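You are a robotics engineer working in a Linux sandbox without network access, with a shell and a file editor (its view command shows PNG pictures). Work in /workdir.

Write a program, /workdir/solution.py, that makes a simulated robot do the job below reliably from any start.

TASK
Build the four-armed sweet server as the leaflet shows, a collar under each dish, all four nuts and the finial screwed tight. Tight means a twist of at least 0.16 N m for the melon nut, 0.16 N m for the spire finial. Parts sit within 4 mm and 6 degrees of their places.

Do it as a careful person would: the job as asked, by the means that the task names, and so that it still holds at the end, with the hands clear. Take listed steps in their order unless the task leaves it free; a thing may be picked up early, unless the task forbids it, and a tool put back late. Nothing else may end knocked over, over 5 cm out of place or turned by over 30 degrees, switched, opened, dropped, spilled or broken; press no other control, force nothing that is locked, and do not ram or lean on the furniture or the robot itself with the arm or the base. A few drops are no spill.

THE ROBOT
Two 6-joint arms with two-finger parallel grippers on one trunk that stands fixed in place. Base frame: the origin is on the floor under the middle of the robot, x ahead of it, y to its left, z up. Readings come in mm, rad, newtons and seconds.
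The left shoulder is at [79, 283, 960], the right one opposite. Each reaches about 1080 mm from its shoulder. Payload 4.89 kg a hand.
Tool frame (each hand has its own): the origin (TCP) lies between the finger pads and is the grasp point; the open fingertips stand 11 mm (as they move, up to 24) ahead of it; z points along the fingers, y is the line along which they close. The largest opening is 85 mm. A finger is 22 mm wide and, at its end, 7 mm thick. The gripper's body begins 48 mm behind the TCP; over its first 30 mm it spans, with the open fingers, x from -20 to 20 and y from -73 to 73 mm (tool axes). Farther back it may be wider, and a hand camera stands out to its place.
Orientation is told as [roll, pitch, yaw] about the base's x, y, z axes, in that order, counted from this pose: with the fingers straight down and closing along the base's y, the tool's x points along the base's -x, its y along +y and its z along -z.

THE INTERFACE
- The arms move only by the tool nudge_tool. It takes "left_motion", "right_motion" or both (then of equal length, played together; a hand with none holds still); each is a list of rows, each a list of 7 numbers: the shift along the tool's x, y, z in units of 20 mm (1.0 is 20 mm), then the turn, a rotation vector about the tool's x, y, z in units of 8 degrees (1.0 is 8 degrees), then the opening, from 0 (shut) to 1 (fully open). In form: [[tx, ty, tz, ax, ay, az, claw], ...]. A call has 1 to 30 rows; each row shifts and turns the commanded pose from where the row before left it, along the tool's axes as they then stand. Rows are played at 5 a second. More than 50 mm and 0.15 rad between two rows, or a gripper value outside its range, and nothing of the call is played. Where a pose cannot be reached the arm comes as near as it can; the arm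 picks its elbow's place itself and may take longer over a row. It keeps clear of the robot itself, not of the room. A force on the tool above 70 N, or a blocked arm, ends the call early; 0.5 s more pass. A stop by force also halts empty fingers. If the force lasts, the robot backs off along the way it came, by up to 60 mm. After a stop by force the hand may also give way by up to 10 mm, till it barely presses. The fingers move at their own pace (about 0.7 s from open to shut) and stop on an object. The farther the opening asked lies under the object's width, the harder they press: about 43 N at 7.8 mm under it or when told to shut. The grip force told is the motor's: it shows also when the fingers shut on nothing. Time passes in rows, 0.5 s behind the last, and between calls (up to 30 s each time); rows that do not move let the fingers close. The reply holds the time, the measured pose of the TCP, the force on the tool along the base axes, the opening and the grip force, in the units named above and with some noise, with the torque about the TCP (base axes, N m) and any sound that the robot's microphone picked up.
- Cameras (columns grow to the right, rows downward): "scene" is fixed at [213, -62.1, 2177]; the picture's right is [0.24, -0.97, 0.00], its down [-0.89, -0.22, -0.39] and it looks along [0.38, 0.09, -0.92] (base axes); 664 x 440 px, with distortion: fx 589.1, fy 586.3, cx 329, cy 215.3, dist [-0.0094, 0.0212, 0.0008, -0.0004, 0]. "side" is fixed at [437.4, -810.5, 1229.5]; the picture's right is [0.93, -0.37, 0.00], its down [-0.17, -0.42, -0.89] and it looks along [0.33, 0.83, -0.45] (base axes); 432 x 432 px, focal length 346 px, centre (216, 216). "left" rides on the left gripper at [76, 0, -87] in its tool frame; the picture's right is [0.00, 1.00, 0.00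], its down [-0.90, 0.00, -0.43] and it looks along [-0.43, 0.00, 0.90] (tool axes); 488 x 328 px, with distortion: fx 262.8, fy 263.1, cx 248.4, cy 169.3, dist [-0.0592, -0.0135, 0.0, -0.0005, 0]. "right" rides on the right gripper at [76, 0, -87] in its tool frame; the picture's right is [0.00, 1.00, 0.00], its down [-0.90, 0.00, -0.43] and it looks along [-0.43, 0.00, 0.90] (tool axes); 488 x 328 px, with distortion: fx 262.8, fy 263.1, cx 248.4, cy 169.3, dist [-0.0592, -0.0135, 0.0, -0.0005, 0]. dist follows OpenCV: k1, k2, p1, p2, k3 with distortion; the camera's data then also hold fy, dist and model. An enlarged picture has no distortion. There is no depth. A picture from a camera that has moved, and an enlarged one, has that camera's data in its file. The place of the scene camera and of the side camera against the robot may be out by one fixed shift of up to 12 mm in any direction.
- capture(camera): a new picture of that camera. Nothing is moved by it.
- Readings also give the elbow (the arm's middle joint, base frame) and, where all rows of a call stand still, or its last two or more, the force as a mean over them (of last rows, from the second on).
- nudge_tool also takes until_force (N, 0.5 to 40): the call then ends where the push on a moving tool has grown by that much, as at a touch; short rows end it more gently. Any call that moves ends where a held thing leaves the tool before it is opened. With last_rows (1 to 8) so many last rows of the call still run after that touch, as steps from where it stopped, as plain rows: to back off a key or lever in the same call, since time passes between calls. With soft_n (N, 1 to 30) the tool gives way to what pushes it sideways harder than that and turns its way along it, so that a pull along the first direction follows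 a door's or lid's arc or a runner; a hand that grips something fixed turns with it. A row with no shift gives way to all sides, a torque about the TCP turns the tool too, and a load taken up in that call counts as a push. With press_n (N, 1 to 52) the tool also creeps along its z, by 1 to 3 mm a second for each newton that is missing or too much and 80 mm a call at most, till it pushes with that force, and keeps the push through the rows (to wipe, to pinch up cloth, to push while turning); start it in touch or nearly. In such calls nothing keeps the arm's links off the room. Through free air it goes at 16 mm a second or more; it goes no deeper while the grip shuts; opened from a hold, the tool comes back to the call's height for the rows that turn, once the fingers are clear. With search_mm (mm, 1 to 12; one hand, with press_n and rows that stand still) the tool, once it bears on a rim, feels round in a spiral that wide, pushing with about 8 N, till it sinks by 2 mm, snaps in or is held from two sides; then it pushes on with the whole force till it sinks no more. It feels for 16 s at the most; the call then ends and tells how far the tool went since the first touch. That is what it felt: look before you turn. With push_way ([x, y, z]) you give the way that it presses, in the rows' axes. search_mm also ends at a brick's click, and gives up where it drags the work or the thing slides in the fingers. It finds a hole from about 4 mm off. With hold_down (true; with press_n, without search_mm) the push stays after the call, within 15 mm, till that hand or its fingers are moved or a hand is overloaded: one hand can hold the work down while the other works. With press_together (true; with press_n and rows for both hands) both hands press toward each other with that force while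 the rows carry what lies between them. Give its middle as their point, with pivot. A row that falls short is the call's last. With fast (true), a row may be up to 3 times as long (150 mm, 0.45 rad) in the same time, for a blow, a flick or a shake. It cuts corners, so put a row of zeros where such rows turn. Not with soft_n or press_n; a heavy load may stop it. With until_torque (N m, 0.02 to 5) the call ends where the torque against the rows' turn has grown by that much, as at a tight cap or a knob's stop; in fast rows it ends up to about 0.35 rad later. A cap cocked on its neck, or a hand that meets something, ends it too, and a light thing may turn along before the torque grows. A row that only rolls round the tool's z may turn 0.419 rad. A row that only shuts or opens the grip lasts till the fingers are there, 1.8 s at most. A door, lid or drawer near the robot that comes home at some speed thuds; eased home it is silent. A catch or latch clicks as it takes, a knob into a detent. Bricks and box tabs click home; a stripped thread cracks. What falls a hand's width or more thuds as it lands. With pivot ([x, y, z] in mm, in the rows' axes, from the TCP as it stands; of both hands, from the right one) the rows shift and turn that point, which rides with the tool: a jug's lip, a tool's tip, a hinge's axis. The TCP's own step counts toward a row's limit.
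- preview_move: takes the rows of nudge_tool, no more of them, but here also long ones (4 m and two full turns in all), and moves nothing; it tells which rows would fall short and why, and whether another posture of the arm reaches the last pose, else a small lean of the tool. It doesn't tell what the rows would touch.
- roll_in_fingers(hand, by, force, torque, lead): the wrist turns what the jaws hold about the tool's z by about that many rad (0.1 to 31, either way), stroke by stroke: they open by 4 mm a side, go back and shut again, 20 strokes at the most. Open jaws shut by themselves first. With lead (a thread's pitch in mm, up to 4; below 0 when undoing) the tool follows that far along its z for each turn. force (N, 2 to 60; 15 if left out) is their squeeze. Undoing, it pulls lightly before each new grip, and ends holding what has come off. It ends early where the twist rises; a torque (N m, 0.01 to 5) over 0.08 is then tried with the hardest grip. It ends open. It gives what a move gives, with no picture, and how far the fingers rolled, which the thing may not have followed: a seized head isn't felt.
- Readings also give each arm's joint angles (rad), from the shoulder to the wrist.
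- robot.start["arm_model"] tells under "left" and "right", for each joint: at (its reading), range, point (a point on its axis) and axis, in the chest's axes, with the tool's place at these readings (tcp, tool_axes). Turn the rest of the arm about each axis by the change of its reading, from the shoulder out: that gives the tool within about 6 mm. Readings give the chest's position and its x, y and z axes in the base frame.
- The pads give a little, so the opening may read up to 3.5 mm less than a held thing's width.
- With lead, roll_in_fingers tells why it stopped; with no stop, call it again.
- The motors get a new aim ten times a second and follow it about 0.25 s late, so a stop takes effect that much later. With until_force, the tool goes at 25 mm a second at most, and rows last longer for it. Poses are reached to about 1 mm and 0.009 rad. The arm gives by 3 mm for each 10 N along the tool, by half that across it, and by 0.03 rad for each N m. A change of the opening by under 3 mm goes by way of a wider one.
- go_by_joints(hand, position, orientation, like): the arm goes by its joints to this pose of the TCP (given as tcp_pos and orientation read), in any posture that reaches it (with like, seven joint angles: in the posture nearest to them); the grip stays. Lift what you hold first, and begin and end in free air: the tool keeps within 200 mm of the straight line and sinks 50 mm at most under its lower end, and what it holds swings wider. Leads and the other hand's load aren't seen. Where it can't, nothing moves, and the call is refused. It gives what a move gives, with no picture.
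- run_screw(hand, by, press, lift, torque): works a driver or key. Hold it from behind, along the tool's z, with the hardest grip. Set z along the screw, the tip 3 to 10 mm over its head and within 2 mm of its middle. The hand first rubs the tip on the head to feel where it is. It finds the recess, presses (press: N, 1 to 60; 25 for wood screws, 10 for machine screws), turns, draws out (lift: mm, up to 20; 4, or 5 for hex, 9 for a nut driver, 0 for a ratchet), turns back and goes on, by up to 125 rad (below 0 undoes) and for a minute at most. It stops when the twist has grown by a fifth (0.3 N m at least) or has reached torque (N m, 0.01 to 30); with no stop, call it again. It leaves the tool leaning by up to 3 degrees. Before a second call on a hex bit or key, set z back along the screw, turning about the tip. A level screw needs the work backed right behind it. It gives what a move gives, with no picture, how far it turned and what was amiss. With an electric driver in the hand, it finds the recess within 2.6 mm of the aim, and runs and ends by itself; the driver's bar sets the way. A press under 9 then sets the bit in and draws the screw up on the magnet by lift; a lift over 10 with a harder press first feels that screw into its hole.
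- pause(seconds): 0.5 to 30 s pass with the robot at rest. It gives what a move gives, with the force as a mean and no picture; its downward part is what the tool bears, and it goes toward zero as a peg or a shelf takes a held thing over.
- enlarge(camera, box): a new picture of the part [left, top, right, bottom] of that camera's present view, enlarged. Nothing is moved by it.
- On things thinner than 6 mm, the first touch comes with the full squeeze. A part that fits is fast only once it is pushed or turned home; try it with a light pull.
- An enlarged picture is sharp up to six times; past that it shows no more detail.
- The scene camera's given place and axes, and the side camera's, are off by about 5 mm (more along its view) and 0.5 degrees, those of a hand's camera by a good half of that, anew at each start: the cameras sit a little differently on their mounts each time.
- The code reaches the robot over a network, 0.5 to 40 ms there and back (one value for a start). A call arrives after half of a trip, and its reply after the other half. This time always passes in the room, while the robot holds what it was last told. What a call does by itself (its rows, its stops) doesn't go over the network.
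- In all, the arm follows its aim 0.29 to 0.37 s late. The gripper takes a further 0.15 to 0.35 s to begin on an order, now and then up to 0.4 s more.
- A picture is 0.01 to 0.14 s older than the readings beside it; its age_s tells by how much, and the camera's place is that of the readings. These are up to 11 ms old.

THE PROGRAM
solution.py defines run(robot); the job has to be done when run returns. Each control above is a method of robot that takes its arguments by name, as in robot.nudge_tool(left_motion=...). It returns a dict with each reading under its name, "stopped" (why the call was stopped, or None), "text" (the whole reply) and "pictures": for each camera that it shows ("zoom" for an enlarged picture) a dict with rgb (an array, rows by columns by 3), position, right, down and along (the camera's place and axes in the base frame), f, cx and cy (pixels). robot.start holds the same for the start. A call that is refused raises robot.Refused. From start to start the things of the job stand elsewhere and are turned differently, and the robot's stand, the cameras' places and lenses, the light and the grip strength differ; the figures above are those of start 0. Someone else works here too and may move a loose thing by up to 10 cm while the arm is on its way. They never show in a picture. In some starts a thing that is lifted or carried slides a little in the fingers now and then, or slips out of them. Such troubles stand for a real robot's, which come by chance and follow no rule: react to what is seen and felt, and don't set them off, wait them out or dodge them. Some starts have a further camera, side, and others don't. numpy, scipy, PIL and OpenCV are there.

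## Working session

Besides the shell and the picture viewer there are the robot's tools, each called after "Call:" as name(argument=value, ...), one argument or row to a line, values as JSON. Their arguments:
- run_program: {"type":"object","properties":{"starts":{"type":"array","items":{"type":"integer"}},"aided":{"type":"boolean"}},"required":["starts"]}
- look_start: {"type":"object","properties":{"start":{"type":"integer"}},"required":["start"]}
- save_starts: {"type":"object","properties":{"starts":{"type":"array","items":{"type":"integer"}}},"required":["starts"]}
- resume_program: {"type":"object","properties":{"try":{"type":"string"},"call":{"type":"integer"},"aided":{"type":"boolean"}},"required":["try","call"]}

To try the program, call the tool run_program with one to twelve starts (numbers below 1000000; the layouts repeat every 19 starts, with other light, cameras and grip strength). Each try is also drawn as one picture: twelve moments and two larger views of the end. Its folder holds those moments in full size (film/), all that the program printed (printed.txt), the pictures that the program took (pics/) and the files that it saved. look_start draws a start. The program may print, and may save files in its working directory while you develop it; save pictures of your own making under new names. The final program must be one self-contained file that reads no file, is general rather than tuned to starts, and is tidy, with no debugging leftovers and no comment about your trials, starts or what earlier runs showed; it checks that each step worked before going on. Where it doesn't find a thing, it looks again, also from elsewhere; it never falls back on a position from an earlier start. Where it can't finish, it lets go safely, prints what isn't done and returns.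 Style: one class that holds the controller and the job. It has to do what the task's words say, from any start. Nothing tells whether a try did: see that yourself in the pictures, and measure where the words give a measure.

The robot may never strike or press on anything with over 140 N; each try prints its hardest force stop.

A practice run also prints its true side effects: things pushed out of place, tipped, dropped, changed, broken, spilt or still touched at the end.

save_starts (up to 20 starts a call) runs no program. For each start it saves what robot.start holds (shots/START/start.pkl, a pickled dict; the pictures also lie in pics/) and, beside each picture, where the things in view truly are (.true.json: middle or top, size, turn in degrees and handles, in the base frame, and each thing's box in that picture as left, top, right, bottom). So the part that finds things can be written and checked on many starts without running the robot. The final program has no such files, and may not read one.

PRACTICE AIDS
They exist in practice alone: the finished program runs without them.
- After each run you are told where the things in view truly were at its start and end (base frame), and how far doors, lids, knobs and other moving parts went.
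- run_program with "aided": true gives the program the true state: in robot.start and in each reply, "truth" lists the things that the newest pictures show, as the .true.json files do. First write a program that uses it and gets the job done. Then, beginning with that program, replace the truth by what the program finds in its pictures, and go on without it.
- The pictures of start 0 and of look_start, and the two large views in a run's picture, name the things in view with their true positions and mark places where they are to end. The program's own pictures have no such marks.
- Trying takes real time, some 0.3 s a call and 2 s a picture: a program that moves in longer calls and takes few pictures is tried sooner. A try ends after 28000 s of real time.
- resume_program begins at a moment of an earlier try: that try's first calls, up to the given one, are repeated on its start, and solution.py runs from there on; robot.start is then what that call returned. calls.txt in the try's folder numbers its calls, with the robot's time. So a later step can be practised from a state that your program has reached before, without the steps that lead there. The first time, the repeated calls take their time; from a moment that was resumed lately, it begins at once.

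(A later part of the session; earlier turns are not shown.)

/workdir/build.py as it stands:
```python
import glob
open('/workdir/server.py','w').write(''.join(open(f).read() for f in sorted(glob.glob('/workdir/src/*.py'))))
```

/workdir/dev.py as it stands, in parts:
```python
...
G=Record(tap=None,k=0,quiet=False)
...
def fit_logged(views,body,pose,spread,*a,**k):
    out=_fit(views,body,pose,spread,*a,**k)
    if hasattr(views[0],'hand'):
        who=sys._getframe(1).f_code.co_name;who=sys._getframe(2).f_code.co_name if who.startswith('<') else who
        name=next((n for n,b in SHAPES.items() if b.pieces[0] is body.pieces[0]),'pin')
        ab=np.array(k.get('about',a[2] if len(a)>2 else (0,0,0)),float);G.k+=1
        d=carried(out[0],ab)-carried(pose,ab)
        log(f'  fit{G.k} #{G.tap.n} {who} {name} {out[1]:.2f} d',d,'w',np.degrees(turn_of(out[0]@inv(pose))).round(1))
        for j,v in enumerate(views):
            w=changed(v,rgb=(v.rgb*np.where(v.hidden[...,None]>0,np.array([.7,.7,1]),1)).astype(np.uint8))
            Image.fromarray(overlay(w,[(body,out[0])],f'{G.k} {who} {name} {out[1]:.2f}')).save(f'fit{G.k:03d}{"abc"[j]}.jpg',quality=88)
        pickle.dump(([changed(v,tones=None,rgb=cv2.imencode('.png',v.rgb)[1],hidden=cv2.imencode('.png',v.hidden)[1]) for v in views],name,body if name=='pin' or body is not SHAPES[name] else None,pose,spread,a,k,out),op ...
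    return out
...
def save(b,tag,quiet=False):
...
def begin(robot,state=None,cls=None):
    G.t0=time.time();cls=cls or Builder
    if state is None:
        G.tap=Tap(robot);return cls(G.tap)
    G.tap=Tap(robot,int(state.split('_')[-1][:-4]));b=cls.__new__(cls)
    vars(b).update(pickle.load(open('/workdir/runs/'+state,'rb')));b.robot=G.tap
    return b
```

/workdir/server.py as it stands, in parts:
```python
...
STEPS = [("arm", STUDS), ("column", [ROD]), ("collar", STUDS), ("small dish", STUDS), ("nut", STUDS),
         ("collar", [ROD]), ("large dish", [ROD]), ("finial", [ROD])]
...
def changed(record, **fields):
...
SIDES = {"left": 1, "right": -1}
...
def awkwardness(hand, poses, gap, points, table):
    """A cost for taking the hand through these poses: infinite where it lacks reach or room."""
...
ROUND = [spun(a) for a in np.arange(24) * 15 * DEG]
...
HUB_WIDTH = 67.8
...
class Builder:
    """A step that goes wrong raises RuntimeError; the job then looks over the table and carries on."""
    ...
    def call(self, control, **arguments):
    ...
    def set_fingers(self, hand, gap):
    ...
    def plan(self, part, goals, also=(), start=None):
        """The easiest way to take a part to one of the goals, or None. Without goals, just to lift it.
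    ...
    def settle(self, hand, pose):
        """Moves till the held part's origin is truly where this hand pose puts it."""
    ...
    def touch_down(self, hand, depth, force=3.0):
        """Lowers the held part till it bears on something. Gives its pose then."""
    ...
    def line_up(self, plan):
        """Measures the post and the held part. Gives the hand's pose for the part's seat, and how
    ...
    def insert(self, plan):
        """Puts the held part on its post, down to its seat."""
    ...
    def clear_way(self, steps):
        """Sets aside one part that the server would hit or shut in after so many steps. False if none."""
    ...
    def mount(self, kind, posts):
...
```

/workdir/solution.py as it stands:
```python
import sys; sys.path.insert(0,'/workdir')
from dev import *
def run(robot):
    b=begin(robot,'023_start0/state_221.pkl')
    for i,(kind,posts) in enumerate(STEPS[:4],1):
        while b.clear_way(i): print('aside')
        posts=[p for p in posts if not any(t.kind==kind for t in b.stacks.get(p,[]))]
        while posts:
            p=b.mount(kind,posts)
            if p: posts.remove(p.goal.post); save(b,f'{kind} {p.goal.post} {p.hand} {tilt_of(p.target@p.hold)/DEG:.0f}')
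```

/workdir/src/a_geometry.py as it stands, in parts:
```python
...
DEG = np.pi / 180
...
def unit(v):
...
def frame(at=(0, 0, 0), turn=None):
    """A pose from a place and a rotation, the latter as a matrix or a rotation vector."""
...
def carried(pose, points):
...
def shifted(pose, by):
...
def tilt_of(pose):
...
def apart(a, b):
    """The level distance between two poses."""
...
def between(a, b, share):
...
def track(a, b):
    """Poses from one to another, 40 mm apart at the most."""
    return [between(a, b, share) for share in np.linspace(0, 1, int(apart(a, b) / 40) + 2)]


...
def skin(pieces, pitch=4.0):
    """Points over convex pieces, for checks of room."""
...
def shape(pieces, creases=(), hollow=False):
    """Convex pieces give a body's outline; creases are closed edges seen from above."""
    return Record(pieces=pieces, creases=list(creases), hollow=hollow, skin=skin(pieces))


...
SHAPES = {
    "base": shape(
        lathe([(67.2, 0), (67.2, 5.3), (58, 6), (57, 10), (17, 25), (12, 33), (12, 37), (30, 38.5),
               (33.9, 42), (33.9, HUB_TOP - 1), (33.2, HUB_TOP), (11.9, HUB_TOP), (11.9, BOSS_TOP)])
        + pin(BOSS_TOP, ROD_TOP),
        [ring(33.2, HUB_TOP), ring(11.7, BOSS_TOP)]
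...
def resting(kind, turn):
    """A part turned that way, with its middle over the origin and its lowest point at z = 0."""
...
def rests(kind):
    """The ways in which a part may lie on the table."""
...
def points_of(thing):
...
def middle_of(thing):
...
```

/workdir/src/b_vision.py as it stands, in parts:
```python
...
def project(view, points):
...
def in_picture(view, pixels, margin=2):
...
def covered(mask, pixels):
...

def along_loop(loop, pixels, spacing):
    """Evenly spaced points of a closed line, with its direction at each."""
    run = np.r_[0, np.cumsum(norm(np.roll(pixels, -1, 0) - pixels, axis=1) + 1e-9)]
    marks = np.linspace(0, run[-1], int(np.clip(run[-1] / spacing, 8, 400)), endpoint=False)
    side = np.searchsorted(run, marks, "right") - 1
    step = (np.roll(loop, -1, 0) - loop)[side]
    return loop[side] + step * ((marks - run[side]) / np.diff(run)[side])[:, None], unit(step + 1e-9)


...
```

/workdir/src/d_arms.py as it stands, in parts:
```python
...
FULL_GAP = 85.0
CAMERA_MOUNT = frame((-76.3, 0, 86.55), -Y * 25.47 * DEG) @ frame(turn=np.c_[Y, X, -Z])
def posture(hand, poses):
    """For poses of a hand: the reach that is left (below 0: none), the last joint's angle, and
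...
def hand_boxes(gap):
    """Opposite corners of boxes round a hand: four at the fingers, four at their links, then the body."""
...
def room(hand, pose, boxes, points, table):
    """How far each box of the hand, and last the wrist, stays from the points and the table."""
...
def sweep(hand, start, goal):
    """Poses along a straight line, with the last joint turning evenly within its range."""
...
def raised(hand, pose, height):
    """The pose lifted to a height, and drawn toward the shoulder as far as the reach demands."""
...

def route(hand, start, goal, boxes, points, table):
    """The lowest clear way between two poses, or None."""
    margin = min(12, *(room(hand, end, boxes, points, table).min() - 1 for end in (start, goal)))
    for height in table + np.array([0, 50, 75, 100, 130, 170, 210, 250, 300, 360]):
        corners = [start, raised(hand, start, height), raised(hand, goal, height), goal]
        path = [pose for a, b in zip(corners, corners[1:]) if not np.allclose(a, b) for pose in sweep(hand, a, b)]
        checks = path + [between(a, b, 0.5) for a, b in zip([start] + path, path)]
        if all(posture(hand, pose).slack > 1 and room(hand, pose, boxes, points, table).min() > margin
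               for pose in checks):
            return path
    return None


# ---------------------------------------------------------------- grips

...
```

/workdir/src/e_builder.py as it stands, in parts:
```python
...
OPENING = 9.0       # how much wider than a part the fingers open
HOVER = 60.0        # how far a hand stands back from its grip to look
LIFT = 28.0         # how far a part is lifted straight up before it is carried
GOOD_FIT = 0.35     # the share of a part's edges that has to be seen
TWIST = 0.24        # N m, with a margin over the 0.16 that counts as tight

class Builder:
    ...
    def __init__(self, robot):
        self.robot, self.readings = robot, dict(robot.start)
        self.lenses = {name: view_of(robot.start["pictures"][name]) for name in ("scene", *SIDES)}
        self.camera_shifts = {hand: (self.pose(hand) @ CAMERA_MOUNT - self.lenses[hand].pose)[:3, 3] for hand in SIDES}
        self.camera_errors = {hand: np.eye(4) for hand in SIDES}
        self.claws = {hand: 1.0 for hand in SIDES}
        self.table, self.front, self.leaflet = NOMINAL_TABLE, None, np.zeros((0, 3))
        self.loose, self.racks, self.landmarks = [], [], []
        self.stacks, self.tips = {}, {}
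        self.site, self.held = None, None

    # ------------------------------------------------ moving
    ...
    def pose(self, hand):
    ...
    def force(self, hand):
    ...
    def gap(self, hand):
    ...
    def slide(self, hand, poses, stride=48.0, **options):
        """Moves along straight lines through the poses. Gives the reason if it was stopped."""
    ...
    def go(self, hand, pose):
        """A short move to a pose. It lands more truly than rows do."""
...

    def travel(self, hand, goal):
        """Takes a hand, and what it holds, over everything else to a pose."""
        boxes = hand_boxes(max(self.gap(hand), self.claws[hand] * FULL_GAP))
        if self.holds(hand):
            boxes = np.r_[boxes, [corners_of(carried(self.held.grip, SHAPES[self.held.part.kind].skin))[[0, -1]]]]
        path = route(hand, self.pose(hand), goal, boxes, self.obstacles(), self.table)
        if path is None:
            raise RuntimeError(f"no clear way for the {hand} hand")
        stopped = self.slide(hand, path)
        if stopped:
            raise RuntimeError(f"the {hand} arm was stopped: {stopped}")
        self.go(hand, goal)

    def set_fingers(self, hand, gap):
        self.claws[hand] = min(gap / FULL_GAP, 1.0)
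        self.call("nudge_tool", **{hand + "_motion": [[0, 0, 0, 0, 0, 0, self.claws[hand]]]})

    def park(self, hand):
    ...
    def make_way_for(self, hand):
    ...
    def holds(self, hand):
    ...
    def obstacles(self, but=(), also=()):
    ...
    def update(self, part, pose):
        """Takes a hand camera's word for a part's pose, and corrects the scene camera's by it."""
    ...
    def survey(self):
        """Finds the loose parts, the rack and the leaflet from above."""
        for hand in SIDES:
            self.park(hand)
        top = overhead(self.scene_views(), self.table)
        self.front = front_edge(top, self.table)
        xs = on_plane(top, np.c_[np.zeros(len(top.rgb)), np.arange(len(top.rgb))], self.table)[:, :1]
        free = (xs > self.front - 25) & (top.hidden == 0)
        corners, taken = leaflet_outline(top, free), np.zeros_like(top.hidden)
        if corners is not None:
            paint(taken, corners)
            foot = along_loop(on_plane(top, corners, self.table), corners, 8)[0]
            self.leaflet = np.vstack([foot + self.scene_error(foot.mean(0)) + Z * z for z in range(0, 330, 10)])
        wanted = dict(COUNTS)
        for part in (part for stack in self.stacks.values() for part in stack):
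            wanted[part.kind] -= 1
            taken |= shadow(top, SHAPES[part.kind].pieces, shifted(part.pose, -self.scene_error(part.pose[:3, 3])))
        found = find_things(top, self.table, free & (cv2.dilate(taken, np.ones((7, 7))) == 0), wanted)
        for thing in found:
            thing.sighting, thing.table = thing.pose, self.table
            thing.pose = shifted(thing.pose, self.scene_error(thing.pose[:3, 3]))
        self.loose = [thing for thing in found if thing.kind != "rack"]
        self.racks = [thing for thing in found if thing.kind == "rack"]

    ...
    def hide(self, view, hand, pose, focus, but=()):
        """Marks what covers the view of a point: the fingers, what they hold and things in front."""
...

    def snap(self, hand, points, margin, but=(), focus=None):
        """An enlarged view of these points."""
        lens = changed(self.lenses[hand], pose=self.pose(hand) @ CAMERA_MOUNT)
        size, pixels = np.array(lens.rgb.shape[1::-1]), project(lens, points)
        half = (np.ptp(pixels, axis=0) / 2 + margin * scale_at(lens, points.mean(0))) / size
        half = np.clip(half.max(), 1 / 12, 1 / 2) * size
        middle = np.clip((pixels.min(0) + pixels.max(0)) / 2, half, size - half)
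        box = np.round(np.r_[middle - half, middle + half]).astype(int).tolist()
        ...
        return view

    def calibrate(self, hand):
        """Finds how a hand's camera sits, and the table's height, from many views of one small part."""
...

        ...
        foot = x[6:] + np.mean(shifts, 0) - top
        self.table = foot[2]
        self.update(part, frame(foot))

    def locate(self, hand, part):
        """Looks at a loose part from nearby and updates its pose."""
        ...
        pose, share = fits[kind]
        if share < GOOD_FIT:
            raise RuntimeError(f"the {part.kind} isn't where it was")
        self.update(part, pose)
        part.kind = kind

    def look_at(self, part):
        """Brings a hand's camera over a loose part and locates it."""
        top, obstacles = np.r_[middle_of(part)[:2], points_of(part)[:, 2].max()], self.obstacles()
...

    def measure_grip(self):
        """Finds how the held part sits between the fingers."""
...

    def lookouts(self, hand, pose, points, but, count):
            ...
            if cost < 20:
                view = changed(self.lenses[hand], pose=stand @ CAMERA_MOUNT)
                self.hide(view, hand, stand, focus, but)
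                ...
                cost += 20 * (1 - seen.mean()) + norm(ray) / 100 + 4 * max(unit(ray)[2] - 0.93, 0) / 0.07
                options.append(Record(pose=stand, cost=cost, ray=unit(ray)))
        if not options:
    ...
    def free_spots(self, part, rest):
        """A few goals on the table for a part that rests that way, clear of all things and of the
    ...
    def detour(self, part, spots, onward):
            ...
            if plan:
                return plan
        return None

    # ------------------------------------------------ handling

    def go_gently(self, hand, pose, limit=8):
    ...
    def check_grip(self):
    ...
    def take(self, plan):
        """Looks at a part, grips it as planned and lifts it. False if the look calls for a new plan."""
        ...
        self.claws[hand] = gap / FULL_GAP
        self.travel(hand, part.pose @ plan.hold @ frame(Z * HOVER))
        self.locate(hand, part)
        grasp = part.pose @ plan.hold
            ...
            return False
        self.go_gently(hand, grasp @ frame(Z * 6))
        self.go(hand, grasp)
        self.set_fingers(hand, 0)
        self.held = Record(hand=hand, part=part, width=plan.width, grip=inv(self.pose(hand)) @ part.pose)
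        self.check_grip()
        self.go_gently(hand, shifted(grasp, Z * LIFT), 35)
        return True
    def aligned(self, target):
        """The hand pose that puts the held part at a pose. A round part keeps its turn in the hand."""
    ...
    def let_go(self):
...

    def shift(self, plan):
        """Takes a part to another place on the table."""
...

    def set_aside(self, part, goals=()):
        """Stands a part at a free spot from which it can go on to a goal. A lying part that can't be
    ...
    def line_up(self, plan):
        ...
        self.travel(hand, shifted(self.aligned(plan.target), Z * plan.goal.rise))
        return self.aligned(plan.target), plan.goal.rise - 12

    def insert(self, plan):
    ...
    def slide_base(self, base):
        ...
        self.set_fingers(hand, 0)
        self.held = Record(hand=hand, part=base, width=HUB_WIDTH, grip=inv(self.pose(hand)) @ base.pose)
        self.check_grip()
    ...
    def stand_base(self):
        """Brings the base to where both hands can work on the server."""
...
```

```bash
cd /workdir && python - <<'EOF'
p='/workdir/src/a_geometry.py';s=open(p).read()
s=s.replace("    return Record(pieces=pieces, creases=list(creases), hollow=hollow, skin=skin(pieces))","    points = skin(pieces)\n    return Record(pieces=pieces, creases=list(creases), hollow=hollow, skin=points, tree=cKDTree(points))")
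open(p,'w').write(s)
p='/workdir/src/d_arms.py';s=open(p).read()
old=s[s.index('def route('):s.index('# ---------------------------------------------------------------- grips')]
s=s.replace(old,'''def load_room(kind, pose, points, table):
    """How far a carried part stays from the points and the table."""
    body, local = SHAPES[kind], carried(inv(pose), points)
    local = local[((local > body.tree.mins - 25) & (local < body.tree.maxes + 25)).all(1)]
    return min(body.tree.query(local)[0].min(initial=25), carried(pose, body.skin)[:, 2].min() - table)


def route(hand, start, goal, gaps, table):
    """The lowest clear way between two poses, or None. gaps tells the room that is left at a pose;
    it may be scant only near an end where it is so already."""
    ends = [(end[:3, 3], gaps(end) - 1.5) for end in (start, goal)]

    def clear(pose):
        needed = np.min([scant + 0.15 * norm(pose[:3, 3] - place) for place, scant in ends], 0)
        return posture(hand, pose).slack > 1 and (gaps(pose) > np.minimum(needed, 13)).all()

    for height in table + np.array([0, 50, 75, 100, 130, 170, 210, 250, 300, 360]):
        corners = [start, raised(hand, start, height), raised(hand, goal, height), goal]
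        path = [pose for a, b in zip(corners, corners[1:]) if not np.allclose(a, b) for pose in sweep(hand, a, b)]
        if all(clear(between(a, b, share)) for a, b in zip([start] + path, path) for share in (1, 1 / 3, 2 / 3)):
            return path
    return None


''')
open(p,'w').write(s)
p='/workdir/src/e_builder.py';s=open(p).read()
old=s[s.index('    def travel('):s.index('    def set_fingers')]
s=s.replace(old,'''    def gaps(self, hand, pose, points):
        """The room round each piece of a hand, and round what it holds, at a pose."""
        gaps = room(hand, pose, hand_boxes(max(self.gap(hand), self.claws[hand] * FULL_GAP)), points, self.table)
        if self.holds(hand):
            gaps = np.r_[gaps, load_room(self.held.part.kind, pose @ self.held.grip, points, self.table)]
        return gaps

    def travel(self, hand, goal):
        """Takes a hand, and what it holds, over everything else to a pose."""
        points = self.obstacles()
        path = route(hand, self.pose(hand), goal, lambda pose: self.gaps(hand, pose, points), self.table)
        if path is None:
            raise RuntimeError(f"no clear way for the {hand} hand")
        stopped = self.slide(hand, path)
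        if stopped or norm(self.force(hand)) > 7:
            raise RuntimeError(f"the {hand} arm was stopped: {stopped or 'it touches something'}")
        self.go(hand, goal)

''')
old=s[s.index("            if self.holds(hand):\n                load = carried(stand"):s.index("                view = changed(self.lenses[hand], pose=stand @ CAMERA_MOUNT)")]
s=s.replace(old,"            if cost < 20 and self.gaps(hand, stand, obstacles).min() > 13:\n")
open(p,'w').write(s)
s=open('/workdir/dev.py').read()
s=s.replace("name,body if name=='pin' or body is not SHAPES[name] else None","name,changed(body,tree=None) if name=='pin' or body is not SHAPES[name] else None")
open('/workdir/dev.py','w').write(s)
EOF
python build.py; sed -i 's/023_start0\/state_221/026_start0\/state_438/' solution.py; sed -i 's/        while b.clear_way(i): print(.aside.)/        while i>3 and b.clear_way(i): print("aside")/' solution.py; cat solution.py | head -7
```

```text
import sys; sys.path.insert(0,'/workdir')
from dev import *
def run(robot):
    b=begin(robot,'026_start0/state_438.pkl')
    for i,(kind,posts) in enumerate(STEPS[:4],1):
        while i>3 and b.clear_way(i): print("aside")
        posts=[p for p in posts if not any(t.kind==kind for t in b.stacks.get(p,[]))]
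```

Call:
resume_program(
  try="026_start0",
  call=438,
)

```text
start 0: the program ran to its end; ended at 836 s after 120 calls; force stops 0; side effects: none; picture: runs/027_start0/film.png
truly, at the start (base frame, mm): sweet server base middle [910.0, 14.0, 825.0], turned -93.0 degrees; scroll arm middle [1014.0, -152.0, 764.0], turned 8.0 degrees; leaf collar middle [779.0, 239.0, 745.0], turned 106.0 degrees; small sweet dish middle [690.0, 115.0, 750.0], turned 83.0 degrees; scroll arm middle [596.0, 132.0, 764.0], turned 96.0 degrees; leaf collar middle [637.0, 388.0, 745.0], turned -149.0 degrees; small sweet dish middle [805.0, 565.0, 750.0], turned -139.0 degrees; scroll arm middle [1038.0, -339.0, 764.0], turned 29.0 degrees; leaf collar middle [768.0, 364.0, 745.0], turned 22.0 degrees; small sweet dish middle [668.0, 276.0, 750.0], turned -32.0 degrees; scroll arm middle [600.0, -111.0, 764.0], turned 104.0 degrees; leaf collar middle [857.0, 250.0, 745.0], turned -41.0 degrees; small sweet dish middle [963.0, 487.0, 750.0], turned -86.0 degrees; flanged column middle [793.0, -5.0, 777.0], turned 94.0 degrees; leaf collar middle [725.0, 0.0, 745.0], turned -163.0 degrees; large sweet dish middle [697.0, -349.0, 750.0], turned 3.0 degrees
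truly, at the end (base frame, mm): sweet server base middle [720.0, 19.0, 825.0], turned -93.0 degrees; scroll arm middle [717.0, -52.0, 808.0], turned -93.0 degrees; small sweet dish middle [603.0, 24.0, 832.0], turned 98.0 degrees; scroll arm middle [649.0, 22.0, 808.0], turned 177.0 degrees; leaf collar middle [637.0, 388.0, 745.0], turned -149.0 degrees; small sweet dish middle [837.0, 14.0, 832.0], turned 175.0 degrees; scroll arm middle [791.0, 15.0, 808.0], turned -3.0 degrees; leaf collar middle [836.0, 14.0, 817.0], turned -8.0 degrees; small sweet dish middle [714.0, -98.0, 832.0], turned -63.0 degrees; scroll arm middle [724.0, 90.0, 808.0], turned 87.0 degrees; leaf collar middle [604.0, 24.0, 817.0], turned -70.0 degrees; small sweet dish middle [726.0, 135.0, 832.0], turned -115.0 degrees; flanged column middle [721.0, 18.0, 852.0], turned 98.0 degrees; leaf collar middle [715.0, -98.0, 817.0], turned 172.0 degrees; large sweet dish middle [697.0, -349.0, 750.0], turned 3.0 degrees; melon nut middle [951.0, -298.0, 753.0], turned 93.0 degrees
aside
== small dish 3 left 27 call 484 t 742 wall 151
== small dish 2 left 27 call 510 t 774 wall 219
== small dish 1 left 27 call 533 t 806 wall 288
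== small dish 0 left 27 call 558 t 836 wall 357
```

```bash
cd /workdir; grep -E "fit" runs/027_start0/log.txt | cut -c1-100 | tail -12; tail -12 runs/027_start0/log.txt | cut -c1-130; cat > solution.py <<'EOF'
import sys; sys.path.insert(0,'/workdir')
from dev import *
def run(robot):
    b=begin(robot,'027_start0/state_558.pkl')
    while b.clear_way(5): print("aside")
    def ins(plan):
        h=plan.hand
        pose,depth=b.line_up(plan); print('seat',pose[:3,3],'depth',depth,'grip',b.held.grip[:3,3],np.degrees(tilt_of(b.held.grip)),np.degrees(tilt_of(pose)))
        G.tap.verbose=True
        b.settle(h,shifted(pose,Z*(depth+2)))
        b.plan_=plan;b.seat_=pose;save(b,'hover')
        b.touch_down(h,depth+4,4)
        for k in range(3):
            r=b.call('roll_in_fingers',hand=h,by=31,lead=1,torque=0.24)
            print(r['text'][-900:])
            if 'twist' in r['text']: break
        raise SystemExit
    del_=b.insert
    server.Builder.insert=lambda s,p:ins(p)
    try: b.mount('nut',[0,1,2,3])
    except SystemExit: pass
EOF
```

```text
  fit5 #461 locate small dish 0.78 d [-0.07  0.04 -0.32] w [-0. -0.  0.]
  fit6 #471 measure_post collar 0.97 d [-0.01 -0.69  0.03] w [ 1.   0.8 -0. ]
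  fit7 #472 measure_grip small dish 0.65 d [ 2.26 -1.22 -3.73] w [-0.7  0.6 -1.3]
  fit8 #487 locate small dish 0.79 d [ 0.37 -0.46  0.09] w [ 0.  0. -0.]
  fit9 #497 measure_post collar 0.92 d [-0.82  0.4  -0.14] w [-0.1 -0.5 -0. ]
  fit10 #498 measure_grip small dish 0.67 d [ 1.31 -1.2  -1.3 ] w [-1.5  0.9 -1. ]
  fit11 #513 locate small dish 0.72 d [-0.4  -0.73 -0.18] w [-0.  0.  0.]
  fit12 #523 measure_post collar 0.99 d [ 0.03 -0.16  0.18] w [-2.2  0.5  0. ]
  fit13 #524 measure_grip small dish 0.73 d [ 0.91  0.46 -0.84] w [2.  0.6 0.5]
  fit14 #536 locate small dish 0.76 d [ 0.26 -0.29 -0.45] w [-0.  0. -0.]
  fit15 #546 measure_post collar 0.96 d [ 0.3   0.05 -0.19] w [0.8 1.8 0. ]
  fit16 #547 measure_grip small dish 0.66 d [ 0.01  0.8  -1.83] w [1.9 0.7 0.6]
  #548 nudg l t826 [846.4  63.5 878.6] F[-0.2  0.  -0.6] g3.9 travel<line_up 
  #549 go_b l t826 [847.7  62.  878.3] F[-0.3  1.  -0.9] g3.9 travel<line_up 
  #550 go_b l t827 [848.1  62.1 868.9] F[ 0.  -0.2  0.6] g3.9 settle<thread_on 
  #551 go_b l t828 [848.3  60.8 868. ] F[-0.2  0.3 -0.6] g3.9 settle<thread_on 
  #552 go_b l t829 [848.2  61.9 867.8] F[ 0.8 -0.3 -0.8] g3.9 settle<thread_on 
  #553 go_b l t830 [848.2  61.8 865.5] F[ 0.  -0.2  0.3] g3.9 thread_on<insert 
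  #554 go_b l t831 [847.9  61.4 863.7] F[-0.6  0.7  0.2] g3.9 thread_on<insert 
  #555 go_b l t831 [848.1  61.3 861.4] F[ 0.2 -0.1 -0.5] g3.9 thread_on<insert 
  #556 nudg l t834 [848.6  61.1 853.3] F[-0.7 -0.5  0.9] g3.9 touch_down<insert 
  #557 nudg l t835 [848.5  61.  853.1] F[-0.1 -1.2  0.1] g12.9 set_fingers<let_go 
  #558 nudg l t836 [854.3  88.7 906.3] F[-0.8  0.4  0.2] g12.9 let_go<insert 
== small dish 0 left 27 call 558 t 836 wall 357
```

Call:
resume_program(
  try="027_start0",
  call=558,
)

```text
start 0: the program crashed; ended at 849 s after 6 calls; force stops 0; side effects: none; picture: runs/028_start0/film.png
truly, at the start (base frame, mm): sweet server base middle [910.0, 14.0, 825.0], turned -93.0 degrees; scroll arm middle [1014.0, -152.0, 764.0], turned 8.0 degrees; leaf collar middle [779.0, 239.0, 745.0], turned 106.0 degrees; small sweet dish middle [690.0, 115.0, 750.0], turned 83.0 degrees; scroll arm middle [596.0, 132.0, 764.0], turned 96.0 degrees; leaf collar middle [637.0, 388.0, 745.0], turned -149.0 degrees; small sweet dish middle [805.0, 565.0, 750.0], turned -139.0 degrees; scroll arm middle [1038.0, -339.0, 764.0], turned 29.0 degrees; leaf collar middle [768.0, 364.0, 745.0], turned 22.0 degrees; small sweet dish middle [668.0, 276.0, 750.0], turned -32.0 degrees; scroll arm middle [600.0, -111.0, 764.0], turned 104.0 degrees; leaf collar middle [857.0, 250.0, 745.0], turned -41.0 degrees; small sweet dish middle [963.0, 487.0, 750.0], turned -86.0 degrees; flanged column middle [793.0, -5.0, 777.0], turned 94.0 degrees; leaf collar middle [725.0, 0.0, 745.0], turned -163.0 degrees; large sweet dish middle [697.0, -349.0, 750.0], turned 3.0 degrees
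truly, at the end (base frame, mm): sweet server base middle [720.0, 19.0, 825.0], turned -93.0 degrees; scroll arm middle [717.0, -52.0, 808.0], turned -93.0 degrees; leaf collar middle [726.0, 134.0, 817.0], turned 98.0 degrees; small sweet dish middle [603.0, 24.0, 832.0], turned 98.0 degrees; scroll arm middle [649.0, 22.0, 808.0], turned 177.0 degrees; leaf collar middle [637.0, 388.0, 745.0], turned -149.0 degrees; small sweet dish middle [837.0, 14.0, 832.0], turned 175.0 degrees; scroll arm middle [791.0, 15.0, 808.0], turned -3.0 degrees; leaf collar middle [836.0, 14.0, 817.0], turned -8.0 degrees; small sweet dish middle [714.0, -98.0, 832.0], turned -63.0 degrees; scroll arm middle [724.0, 90.0, 808.0], turned 87.0 degrees; leaf collar middle [604.0, 24.0, 817.0], turned -70.0 degrees; small sweet dish middle [726.0, 135.0, 832.0], turned -115.0 degrees; flanged column middle [721.0, 18.0, 852.0], turned 98.0 degrees; leaf collar middle [715.0, -98.0, 817.0], turned 172.0 degrees; large sweet dish middle [697.0, -349.0, 750.0], turned 3.0 degrees
Traceback (most recent call last):
  File "solution.py", line 20, in run
    try: b.mount('nut',[0,1,2,3])
         ~~~~~~~^^^^^^^^^^^^^^^^^
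  File "/workdir/server.py", line 1375, in mount
    elif self.take(plan):
         ~~~~~~~~~^^^^^^
  File "/workdir/server.py", line 1211, in take
    self.check_grip()
    ~~~~~~~~~~~~~~~^^
  File "/workdir/server.py", line 1195, in check_grip
    raise RuntimeError(f"the {self.held.part.kind} isn't between the fingers")
RuntimeError: the nut isn't between the fingers
```

```bash
cd /workdir && cat runs/028_start0/log.txt | cut -c1-150; cat /tmp/plan.txt | tail -11
```

```text
  #559 nudg l t843 [803.6 128.9 828.7] F[-1.1  1.1  0.3] g33.7 travel<take 
  #560 go_b l t843 [804.7 128.2 830.4] F[-0.1 -0.1 -0.4] g33.7 travel<take 
  fit1 #561 locate nut 0.64 d [-1.81 -1.1  -0.  ] w [-0.  0. -0.]
  fit2 #561 locate finial 0.00 d [-7.9  14.07  0.  ] w [0. 0. 0.]
  #562 nudg l t846 [805.4 129.2 778.7] F[0.  0.2 0.3] g33.7 go_gently<take 
  #563 go_b l t847 [803.4 127.7 770.7] F[-0.4  0.6 -1.1] g33.7 take<mount 
  #564 nudg l t849 [803.4 127.7 770.7] F[ 0.5 -0.6 -0.4] g0.0 set_fingers<take 
16 ok 81s [791.  99.] [665. -20.] 51 >columR0 >armR0 >slidel armR14 armR14 armR7 >armL22 armL7 collaL14 collaL7 >nutL14 >nutL38
17 ok 75s [800. 102.] [748.  80.] 46 >nutL0 >slidel armR7 armL7 armR7 >armR7 armL22 collaR7 collaR30 collaL7
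0 ok 73s [920.  16.] [718.  20.] 87 >smallL27 >columR0 >collaL0 >finiaR0 >nutR0 >slider armL7 armL7 >armR30 armR7 >armR30 armR7 collaL7
1 ok 69s [ 796. -138.] [648. -40.] 61 >smallL27 >columR0 >slider armR7 >armR7 armR7 >armR7 armR7 >armR14 armR7 collaR14 collaR22
2 ok 78s [903. -37.] [678.  40.] 24 >smallL27 >nutR0 >nutL0 >slidel armR7 armR7 armR22 armR7 collaL7 >nutR22
3 ok 61s [734.  18.] [734.  18.] 8 armR14 armR7 armR7 >armR22 armR7 collaL14 collaL38 collaL7 >smallL27 >nutR0
4 ok 79s [763.  17.] [738.  60.] 55 >slidel armL7 armR7 armR7 >armR22 armL7 columR22 collaL7 collaL7 >nutR14
8 ok 73s [864. -27.] [702. -20.] 29 >smallL27 >nutR0 >nutL0 >slidel armR7 armR14 armR7 >armR46 armR7 collaL7 collaL38
11 ok 61s [ 844. -117.] [ 658. -100.] 12 >smallR27 >nutR0 >slidel armR7 armR7 armR14 armR7 collaL7 collaL7
13 ok 63s [ 800. -102.] [712. -20.] 3 >collaL0 >slidel armR7 armR7 >armR14 armR7 >armR22 armR7 collaL7
14 ok 63s [ 911. -234.] [652. -20.] 75 >smallL27 >smallL27 >columR0 >slider armR14 armR14 >armR7 armR7 >armR7 armR7 collaR14
```

View /workdir/runs/028_start0/fit001a.jpg

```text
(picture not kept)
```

```bash
cd /workdir && python - <<'EOF'
p='/workdir/src/e_builder.py';s=open(p).read()
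s=s.replace('''    def snap(self, hand, points, margin''','''    def sight(self, hand, stand, points, but):
        """The share of the points that a hand's camera would see from a pose."""
        view = changed(self.lenses[hand], pose=stand @ CAMERA_MOUNT)
        self.hide(view, hand, stand, points.mean(0), but)
        return shown(view, points, 20)

    def snap(self, hand, points, margin''')
old=s[s.index("                view = changed(self.lenses[hand], pose=stand @ CAMERA_MOUNT)\n                self.hide(view, hand, stand, focus"):s.index("                options.append(Record(pose=stand, cost=cost")]
s=s.replace(old,'''                ray = (stand @ CAMERA_MOUNT)[:3, 3] - focus
                cost += 20 * (1 - self.sight(hand, stand, points, but)) + norm(ray) / 100 + 60 * max(unit(ray)[2] - 0.93, 0)
''')
s=s.replace('''        if share < GOOD_FIT:
            raise RuntimeError(f"the {part.kind} isn't where it was")''','''        if share < GOOD_FIT or shown(view, carried(pose, SHAPES[kind].skin)) < 0.5:
            raise RuntimeError(f"the {part.kind} isn't where it was")''')
old=s[s.index('    def look_at('):s.index('    def measure_grip(')]
s=s.replace(old,'''    def look_at(self, part, hands=SIDES):
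        """Brings a hand's camera to where it has a free view of a loose part, and locates that."""
        points, obstacles, options = points_of(part), self.obstacles(), []
        top = frame(np.r_[middle_of(part)[:2], points[:, 2].max()])
        for hand, turn, lean, height in product(hands, ROUND[::2], (0, 22, -22, 44, -44), (HOVER, 2.5 * HOVER)):
            stand = top @ turn @ frame(turn=Y * lean * DEG) @ frame(Z * height)
            cost = awkwardness(hand, [stand], FULL_GAP, obstacles, self.table) + abs(lean) / 20 + height / HOVER
            options += [Record(hand=hand, pose=stand, cost=cost + abs(posture(hand, stand).roll) / 8)] * bool(cost < 20)
        for option in sorted(options, key=lambda option: option.cost):
            if self.sight(option.hand, option.pose, points, [part]) > 0.8:
                self.make_way_for(option.hand)
                self.travel(option.hand, option.pose)
                return self.locate(option.hand, part)
        raise RuntimeError(f"no hand can look at the {part.kind}")

''')
old=s[s.index("        self.travel(hand, part.pose @ plan.hold @ frame(Z * HOVER))\n        self.locate(hand, part)"):s.index("        self.go_gently(hand, grasp @ frame(Z * 6))")]
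s=s.replace(old,'''        hover = part.pose @ plan.hold @ frame(Z * HOVER)
        blind = self.sight(hand, hover, points_of(part), [part]) < 0.75
        if blind:
            self.look_at(part, [hand])
        else:
            self.travel(hand, hover)
            self.locate(hand, part)
        grasp = part.pose @ plan.hold
        hover = grasp @ frame(Z * HOVER)
        if part.kind != kind or awkwardness(hand, track(hover, grasp), gap, self.obstacles([part]), self.table) == np.inf:
            return False
        if blind or apart(hover, self.pose(hand)) > 3:
            self.travel(hand, hover)
''')
open(p,'w').write(s)
p='/workdir/src/b_vision.py';s=open(p).read()
s=s.replace('''def along_loop(''','''def shown(view, points, margin=2):
    """The share of the points that are in the picture and not hidden."""
    pixels = project(view, points)
    return (in_picture(view, pixels, margin) & ~covered(view.hidden, pixels)).mean()


def along_loop(''')
open(p,'w').write(s)
p='/workdir/src/a_geometry.py';s=open(p).read()
s=s.replace("int(apart(a, b) / 40) + 2)]","int(norm((a - b)[:3, 3]) / 40) + 2)]")
open(p,'w').write(s)
EOF
python build.py
```

```text
(no output)
```

Call:
resume_program(
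  try="027_start0",
  call=558,
)

```text
start 0: the program crashed; ended at 849 s after 3 calls; force stops 0; side effects: none; picture: runs/029_start0/film.png
truly, at the start (base frame, mm): sweet server base middle [910.0, 14.0, 825.0], turned -93.0 degrees; scroll arm middle [1014.0, -152.0, 764.0], turned 8.0 degrees; leaf collar middle [779.0, 239.0, 745.0], turned 106.0 degrees; small sweet dish middle [690.0, 115.0, 750.0], turned 83.0 degrees; scroll arm middle [596.0, 132.0, 764.0], turned 96.0 degrees; leaf collar middle [637.0, 388.0, 745.0], turned -149.0 degrees; small sweet dish middle [805.0, 565.0, 750.0], turned -139.0 degrees; scroll arm middle [1038.0, -339.0, 764.0], turned 29.0 degrees; leaf collar middle [768.0, 364.0, 745.0], turned 22.0 degrees; small sweet dish middle [668.0, 276.0, 750.0], turned -32.0 degrees; scroll arm middle [600.0, -111.0, 764.0], turned 104.0 degrees; leaf collar middle [857.0, 250.0, 745.0], turned -41.0 degrees; small sweet dish middle [963.0, 487.0, 750.0], turned -86.0 degrees; flanged column middle [793.0, -5.0, 777.0], turned 94.0 degrees; leaf collar middle [725.0, 0.0, 745.0], turned -163.0 degrees; large sweet dish middle [697.0, -349.0, 750.0], turned 3.0 degrees
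truly, at the end (base frame, mm): sweet server base middle [720.0, 19.0, 825.0], turned -93.0 degrees; scroll arm middle [717.0, -52.0, 808.0], turned -93.0 degrees; small sweet dish middle [603.0, 24.0, 832.0], turned 98.0 degrees; scroll arm middle [649.0, 22.0, 808.0], turned 177.0 degrees; leaf collar middle [637.0, 388.0, 745.0], turned -149.0 degrees; small sweet dish middle [837.0, 14.0, 832.0], turned 175.0 degrees; scroll arm middle [791.0, 15.0, 808.0], turned -3.0 degrees; small sweet dish middle [714.0, -98.0, 832.0], turned -63.0 degrees; scroll arm middle [724.0, 90.0, 808.0], turned 87.0 degrees; small sweet dish middle [726.0, 135.0, 832.0], turned -115.0 degrees; flanged column middle [721.0, 18.0, 852.0], turned 98.0 degrees; large sweet dish middle [697.0, -349.0, 750.0], turned 3.0 degrees; melon nut middle [951.0, -298.0, 753.0], turned 93.0 degrees; melon nut middle [900.0, -99.0, 753.0], turned -120.0 degrees; melon nut middle [605.0, -278.0, 753.0], turned -40.0 degrees; melon nut middle [854.0, 124.0, 753.0], turned 91.0 degrees
Traceback (most recent call last):
  File "solution.py", line 20, in run
    try: b.mount('nut',[0,1,2,3])
         ~~~~~~~^^^^^^^^^^^^^^^^^
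  File "/workdir/server.py", line 1394, in mount
    elif self.take(plan):
         ~~~~~~~~~^^^^^^
  File "/workdir/server.py", line 1216, in take
    self.look_at(part, [hand])
    ~~~~~~~~~~~~^^^^^^^^^^^^^^
  File "/workdir/server.py", line 1007, in look_at
    return self.locate(option.hand, part)
           ~~~~~~~~~~~^^^^^^^^^^^^^^^^^^^
  File "/workdir/server.py", line 991, in locate
    raise RuntimeError(f"the {part.kind} isn't where it was")
RuntimeError: the nut isn't where it was
```

```bash
cd /workdir && python - <<'EOF'
p='/workdir/src/e_builder.py';s=open(p).read()
old=s[s.index('    def shift(self'):s.index('    def set_aside')]
s=s.replace(old,'''    def set_down(self, target, height):
        """Stands the held part on the table, feeling for that from a height."""
        hand, part = self.held.hand, self.held.part
        pose = self.aligned(target)
        self.go_gently(hand, shifted(pose, Z * (height + 3)))
        self.go(hand, shifted(pose, Z * height))
        self.touch_down(hand, height + 5)
        self.let_go()
        part.pose[2, 3] = target[2, 3]

    def shift(self, plan):
        """Takes a part to another place on the table."""
        if self.take(plan):
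            self.travel(plan.hand, shifted(plan.target @ plan.hold, Z * LIFT))
            self.measure_grip()
            self.set_down(plan.target, 2)
            self.locate(plan.hand, plan.part)

    def put_away(self):
        """Stands the held part at any free spot."""
        hand, part, hold = self.held.hand, self.held.part, inv(self.held.grip)
        points = self.obstacles()
        for rest in (rests(part.kind)[0], resting(part.kind, part.pose[:3, :3])):
            for target in (pose for spot in self.free_spots(part, rest) for pose in spot.poses):
                poses = [target @ hold, shifted(target @ hold, Z * LIFT), target @ hold @ frame(Z * HOVER)]
                if awkwardness(hand, poses, self.held.width + OPENING, points, self.table) < 8:
                    self.travel(hand, poses[1])
                    return self.set_down(target, 15)
        raise RuntimeError(f"no spot to put the {part.kind} down")

    def back_off(self):
        """After a setback: puts down what is still held and takes the hands out of the way."""
        if self.held:
            hand, way_out = self.held.hand, self.held.way_out
            if way_out is None or self.gap(hand) < 1.5:
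                self.let_go()
            else:
                self.slide(hand, [shifted(self.pose(hand), Z * max(way_out - self.pose(hand)[2, 3], 0))], stride=8.0)
                self.put_away()
        for hand in sorted(SIDES, key=lambda hand: SIDES[hand] * self.pose(hand)[1, 3]):
            self.park(hand)

''')
s=s.replace('''        self.held = Record(hand=hand, part=part, width=plan.width, grip=inv(self.pose(hand)) @ part.pose)
        self.check_grip()
''','''        self.held = Record(hand=hand, part=part, width=plan.width, grip=inv(self.pose(hand)) @ part.pose, way_out=None)
        self.check_grip()
        self.held.way_out = grasp[2, 3] + LIFT
''')
s=s.replace("width=HUB_WIDTH, grip=inv(self.pose(hand)) @ base.pose)","width=HUB_WIDTH, grip=inv(self.pose(hand)) @ base.pose, way_out=None)")
s=s.replace('''        return self.aligned(plan.target), plan.goal.rise - 12
''','''        self.held.way_out = self.pose(hand)[2, 3]
        return self.aligned(plan.target), plan.goal.rise - 12
''')
s=s.replace('''        for hand in SIDES:
            self.park(hand)
        top = overhead''','''        top = overhead''')
s=s.replace('''        self.update(part, pose)
        part.kind = kind
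''','''        self.update(part, pose)
        for other in [other for other in self.loose if other.kind == kind and other.sighting is not None][:1]:
            other.kind = part.kind
        part.kind = kind
''')
s=s.replace('''def run(robot):''','''    def missing(self, steps):
        """The posts that still lack the part of a step."""
        kind, posts = STEPS[steps - 1]
        return [post for post in posts if not any(part.kind == kind for part in self.stacks.get(post, []))]

    def build(self):
        self.survey()
        for hand in SIDES:
            if hand not in self.calibrated:
                self.calibrate(hand)
        if not self.stacks:
            self.stand_base()
        for step, (kind, _) in enumerate(STEPS, 1):
            while self.missing(step) and self.clear_way(step):
                pass
            while self.missing(step):
                self.mount(kind, self.missing(step))

    def run(self):
        setbacks, progress = 0, 0
        while setbacks < SETBACKS:
            try:
                self.back_off()
                self.build()
                break
            except (RuntimeError, self.robot.Refused) as trouble:
                print(f"Setback: {trouble}")
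                mounted = sum(map(len, self.stacks.values()))
                setbacks, progress = 1 if mounted > progress else setbacks + 1, max(mounted, progress)
        try:
            self.back_off()
        except (RuntimeError, self.robot.Refused) as trouble:
            print(f"The hands aren't clear: {trouble}")
        left = [f"{len(self.missing(step))} x {kind}" for step, (kind, _) in enumerate(STEPS, 1) if self.missing(step)]
        print("Not done, still to be mounted: " + ", ".join(left) if left else "The sweet server is built.")


def run(robot):''').replace("            return plan\n\n\n    def missing","            return plan\n\n    def missing")
s=s.replace("        self.site, self.held = None, None\n","        self.site, self.held, self.calibrated = None, None, set()\n")
s=s.replace("        self.update(part, frame(foot))\n","        self.update(part, frame(foot))\n        self.calibrated.add(hand)\n")
s=s.replace("TWIST = 0.24 ","SETBACKS = 7        # in a row, before the job is given up\nTWIST = 0.24 ")
open(p,'w').write(s)
s=open('/workdir/dev.py').read()
s=s.replace("b.robot=G.tap\n","b.robot=G.tap\n    vars(b).setdefault('calibrated',set(SIDES))\n")
open('/workdir/dev.py','w').write(s)
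EOF
python build.py; cat > solution.py <<'EOF'
import sys; sys.path.insert(0,'/workdir')
from dev import *
def run(robot):
    b=begin(robot,'027_start0/state_558.pkl')
    b.back_off(); b.survey(); print([(t.kind,t.pose[:2,3].round(),round(t.score,2)) for t in b.loose])
    while b.clear_way(5): print("aside")
    def ins(plan):
        h=plan.hand
        pose,depth=b.line_up(plan); print('seat',pose[:3,3],'depth',depth,'grip',b.held.grip[:3,3],np.degrees(tilt_of(b.held.grip)),np.degrees(tilt_of(pose)))
        G.tap.verbose=True
        b.settle(h,shifted(pose,Z*(depth+2)))
        b.plan_=plan;b.seat_=pose;save(b,'hover')
        b.touch_down(h,depth+4,4)
        for k in range(3):
            r=b.call('roll_in_fingers',hand=h,by=31,lead=1,torque=0.24)
            print([k for k in r if not k.startswith(('left','right'))])
            if 'twist' in r['text']: break
        raise SystemExit
    server.Builder.insert=lambda s,p:ins(p)
    try:
        while 1: b.mount('nut',[0,1,2,3])
    except SystemExit: pass
EOF
```

```text
(no output)
```

Call:
resume_program(
  try="027_start0",
  call=558,
)

```text
start 0: the program ran to its end; ended at 1038 s after 37 calls; force stops 0; side effects: none; picture: runs/030_start0/film.png
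truly, at the start (base frame, mm): sweet server base middle [910.0, 14.0, 825.0], turned -93.0 degrees; scroll arm middle [1014.0, -152.0, 764.0], turned 8.0 degrees; leaf collar middle [779.0, 239.0, 745.0], turned 106.0 degrees; small sweet dish middle [690.0, 115.0, 750.0], turned 83.0 degrees; scroll arm middle [596.0, 132.0, 764.0], turned 96.0 degrees; leaf collar middle [637.0, 388.0, 745.0], turned -149.0 degrees; small sweet dish middle [805.0, 565.0, 750.0], turned -139.0 degrees; scroll arm middle [1038.0, -339.0, 764.0], turned 29.0 degrees; leaf collar middle [768.0, 364.0, 745.0], turned 22.0 degrees; small sweet dish middle [668.0, 276.0, 750.0], turned -32.0 degrees; scroll arm middle [600.0, -111.0, 764.0], turned 104.0 degrees; leaf collar middle [857.0, 250.0, 745.0], turned -41.0 degrees; small sweet dish middle [963.0, 487.0, 750.0], turned -86.0 degrees; flanged column middle [793.0, -5.0, 777.0], turned 94.0 degrees; leaf collar middle [725.0, 0.0, 745.0], turned -163.0 degrees; large sweet dish middle [697.0, -349.0, 750.0], turned 3.0 degrees
truly, at the end (base frame, mm): sweet server base middle [720.0, 19.0, 825.0], turned -93.0 degrees; scroll arm middle [716.0, -52.0, 808.0], turned -93.0 degrees; small sweet dish middle [604.0, 24.0, 832.0], turned 98.0 degrees; scroll arm middle [649.0, 22.0, 808.0], turned 177.0 degrees; leaf collar middle [637.0, 388.0, 745.0], turned -149.0 degrees; small sweet dish middle [837.0, 14.0, 832.0], turned 175.0 degrees; scroll arm middle [791.0, 15.0, 808.0], turned -3.0 degrees; small sweet dish middle [714.0, -98.0, 832.0], turned -63.0 degrees; scroll arm middle [724.0, 90.0, 808.0], turned 87.0 degrees; small sweet dish middle [726.0, 135.0, 832.0], turned -115.0 degrees; flanged column middle [720.0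, 18.0, 852.0], turned 98.0 degrees; large sweet dish middle [697.0, -349.0, 750.0], turned 3.0 degrees; melon nut middle [951.0, -298.0, 753.0], turned 93.0 degrees; melon nut middle [900.0, -99.0, 753.0], turned -120.0 degrees; melon nut middle [605.0, -278.0, 753.0], turned -40.0 degrees; melon nut middle [714.0, -97.0, 838.0], turned 91.0 degrees
[('large dish', array([ 697., -349.]), 1.61), ('collar', array([637., 388.]), 1.95), ('nut', array([854., 124.]), 1.88), ('nut', array([900., -99.]), 1.86), ('finial', array([ 628., -175.]), 1.83), ('nut', array([ 951., -297.]), 1.82), ('nut', array([ 605., -278.]), 1.78)]
seat [714.76 -98.32 854.32] depth 8.888705061947235 grip [ -1.06  -0.01 -30.11] 1.4411732784810285 1.4411732784663591
  #591 go_b l t871 [715.  -98.4 864.7] F[ 0.   0.1 -0.5] g24.9 settle<ins 
== hover call 591 t 871 wall 80
  #592 nudg l t873 [715.2 -98.2 861. ] F[0.5 1.4 1.7] g24.9 touch_down<ins stopped in row 7 (left hand): TOUCH
  #593 roll l t939 [712.9 -96.8 860. ] F[-0.2 -0.5 -0.3] g36.3 ins<mount  ['fingers rolled: 18.326', 'strokes: 7']
['stopped', 'text', 't', 'chest position', 'chest axes', 'fingers rolled', 'strokes', 'pictures']
  #594 roll l t1003 [713.3 -96.7 859.6] F[ 0.2 -0.7 -0.7] g37.8 ins<mount  ['fingers rolled: 15.708', 'strokes: 6']
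['stopped', 'text', 't', 'chest position', 'chest axes', 'fingers rolled', 'strokes', 'pictures']
  #595 roll l t1038 [712.4 -97.2 860.7] F[-0.1  0.1 -0.2] g37.8 ins<mount the twist at the wrist rose to the torque asked for ['fingers rolled: 3.997', 'strokes: 4']
['stopped', 'text', 't', 'chest position', 'chest axes', 'fingers rolled', 'strokes', 'pictures']
```

```bash
cd /workdir; cat > solution.py <<'EOF'
import sys; sys.path.insert(0,'/workdir')
from dev import *
def run(robot):
    b=begin(robot,'030_start0/state_591.pkl'); b.readings.update(robot.start); h='left'
    b.go(h,b.seat_); b.set_fingers(h,0); print(b.gap(h),b.force(h))
    out=[]
    for k in range(10):
        r=b.call('nudge_tool',left_motion=[[0,0,0,0,0,-0.12,0],[0]*7,[0]*7,[0]*7]); out.append(r['left_wrist_torque'][2])
    print('undo',out)
    G.tap.verbose=True
    for t in (0.24,0.4,0.8):
        r=b.call('roll_in_fingers',hand=h,by=4,lead=1,torque=t)
EOF
```

```text
(no output)
```

Call:
resume_program(
  try="030_start0",
  call=595,
)

```text
start 0: the program ran to its end; ended at 1134 s after 15 calls; force stops 0; side effects: none; picture: runs/031_start0/film.png
truly, at the start (base frame, mm): sweet server base middle [910.0, 14.0, 825.0], turned -93.0 degrees; scroll arm middle [1014.0, -152.0, 764.0], turned 8.0 degrees; leaf collar middle [779.0, 239.0, 745.0], turned 106.0 degrees; small sweet dish middle [690.0, 115.0, 750.0], turned 83.0 degrees; scroll arm middle [596.0, 132.0, 764.0], turned 96.0 degrees; leaf collar middle [637.0, 388.0, 745.0], turned -149.0 degrees; small sweet dish middle [805.0, 565.0, 750.0], turned -139.0 degrees; scroll arm middle [1038.0, -339.0, 764.0], turned 29.0 degrees; leaf collar middle [768.0, 364.0, 745.0], turned 22.0 degrees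; small sweet dish middle [668.0, 276.0, 750.0], turned -32.0 degrees; scroll arm middle [600.0, -111.0, 764.0], turned 104.0 degrees; leaf collar middle [857.0, 250.0, 745.0], turned -41.0 degrees; small sweet dish middle [963.0, 487.0, 750.0], turned -86.0 degrees; flanged column middle [793.0, -5.0, 777.0], turned 94.0 degrees; leaf collar middle [725.0, 0.0, 745.0], turned -163.0 degrees; large sweet dish middle [697.0, -349.0, 750.0], turned 3.0 degrees
truly, at the end (base frame, mm): sweet server base middle [720.0, 19.0, 825.0], turned -94.0 degrees; scroll arm middle [715.0, -52.0, 808.0], turned -93.0 degrees; small sweet dish middle [603.0, 26.0, 832.0], turned 97.0 degrees; scroll arm middle [649.0, 23.0, 808.0], turned 176.0 degrees; leaf collar middle [637.0, 388.0, 745.0], turned -149.0 degrees; small sweet dish middle [836.0, 12.0, 832.0], turned 174.0 degrees; scroll arm middle [791.0, 14.0, 808.0], turned -4.0 degrees; small sweet dish middle [712.0, -98.0, 832.0], turned -64.0 degrees; scroll arm middle [724.0, 90.0, 808.0], turned 86.0 degrees; small sweet dish middle [727.0, 135.0, 832.0], turned -116.0 degrees; flanged column middle [720.0, 18.0, 852.0], turned 97.0 degrees; large sweet dish middle [697.0, -349.0, 750.0], turned 3.0 degrees; melon nut middle [951.0, -298.0, 753.0], turned 93.0 degrees; melon nut middle [900.0, -99.0, 753.0], turned -120.0 degrees; melon nut middle [605.0, -278.0, 753.0], turned -40.0 degrees; melon nut middle [712.0, -97.0, 838.0], turned 82.0 degrees
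24.7 [0.  1.5 0.1]
undo [-0.15, -0.18, -0.2, -0.22, -0.21, -0.18, -0.2, -0.2, -0.2, -0.2]
  #604 roll l t1067 [714.5 -98.2 855.5] F[0.1 0.1 0.5] g37.6 run<<module> the twist at the wrist rose to the torque asked for ['fingers rolled: 0.017', 'strokes: 2']
  #605 roll l t1114 [709.1 -97.  862.3] F[ 0.  -0.3  0.2] g37.6 run<<module> the twist at the wrist rose to the torque asked for ['fingers rolled: 3.264', 'strokes: 6']
  #606 roll l t1134 [709.8 -97.1 866.2] F[-0.7 -0.3  0.4] g37.6 run<<module>  ['fingers rolled: 3.997', 'strokes: 3']
```

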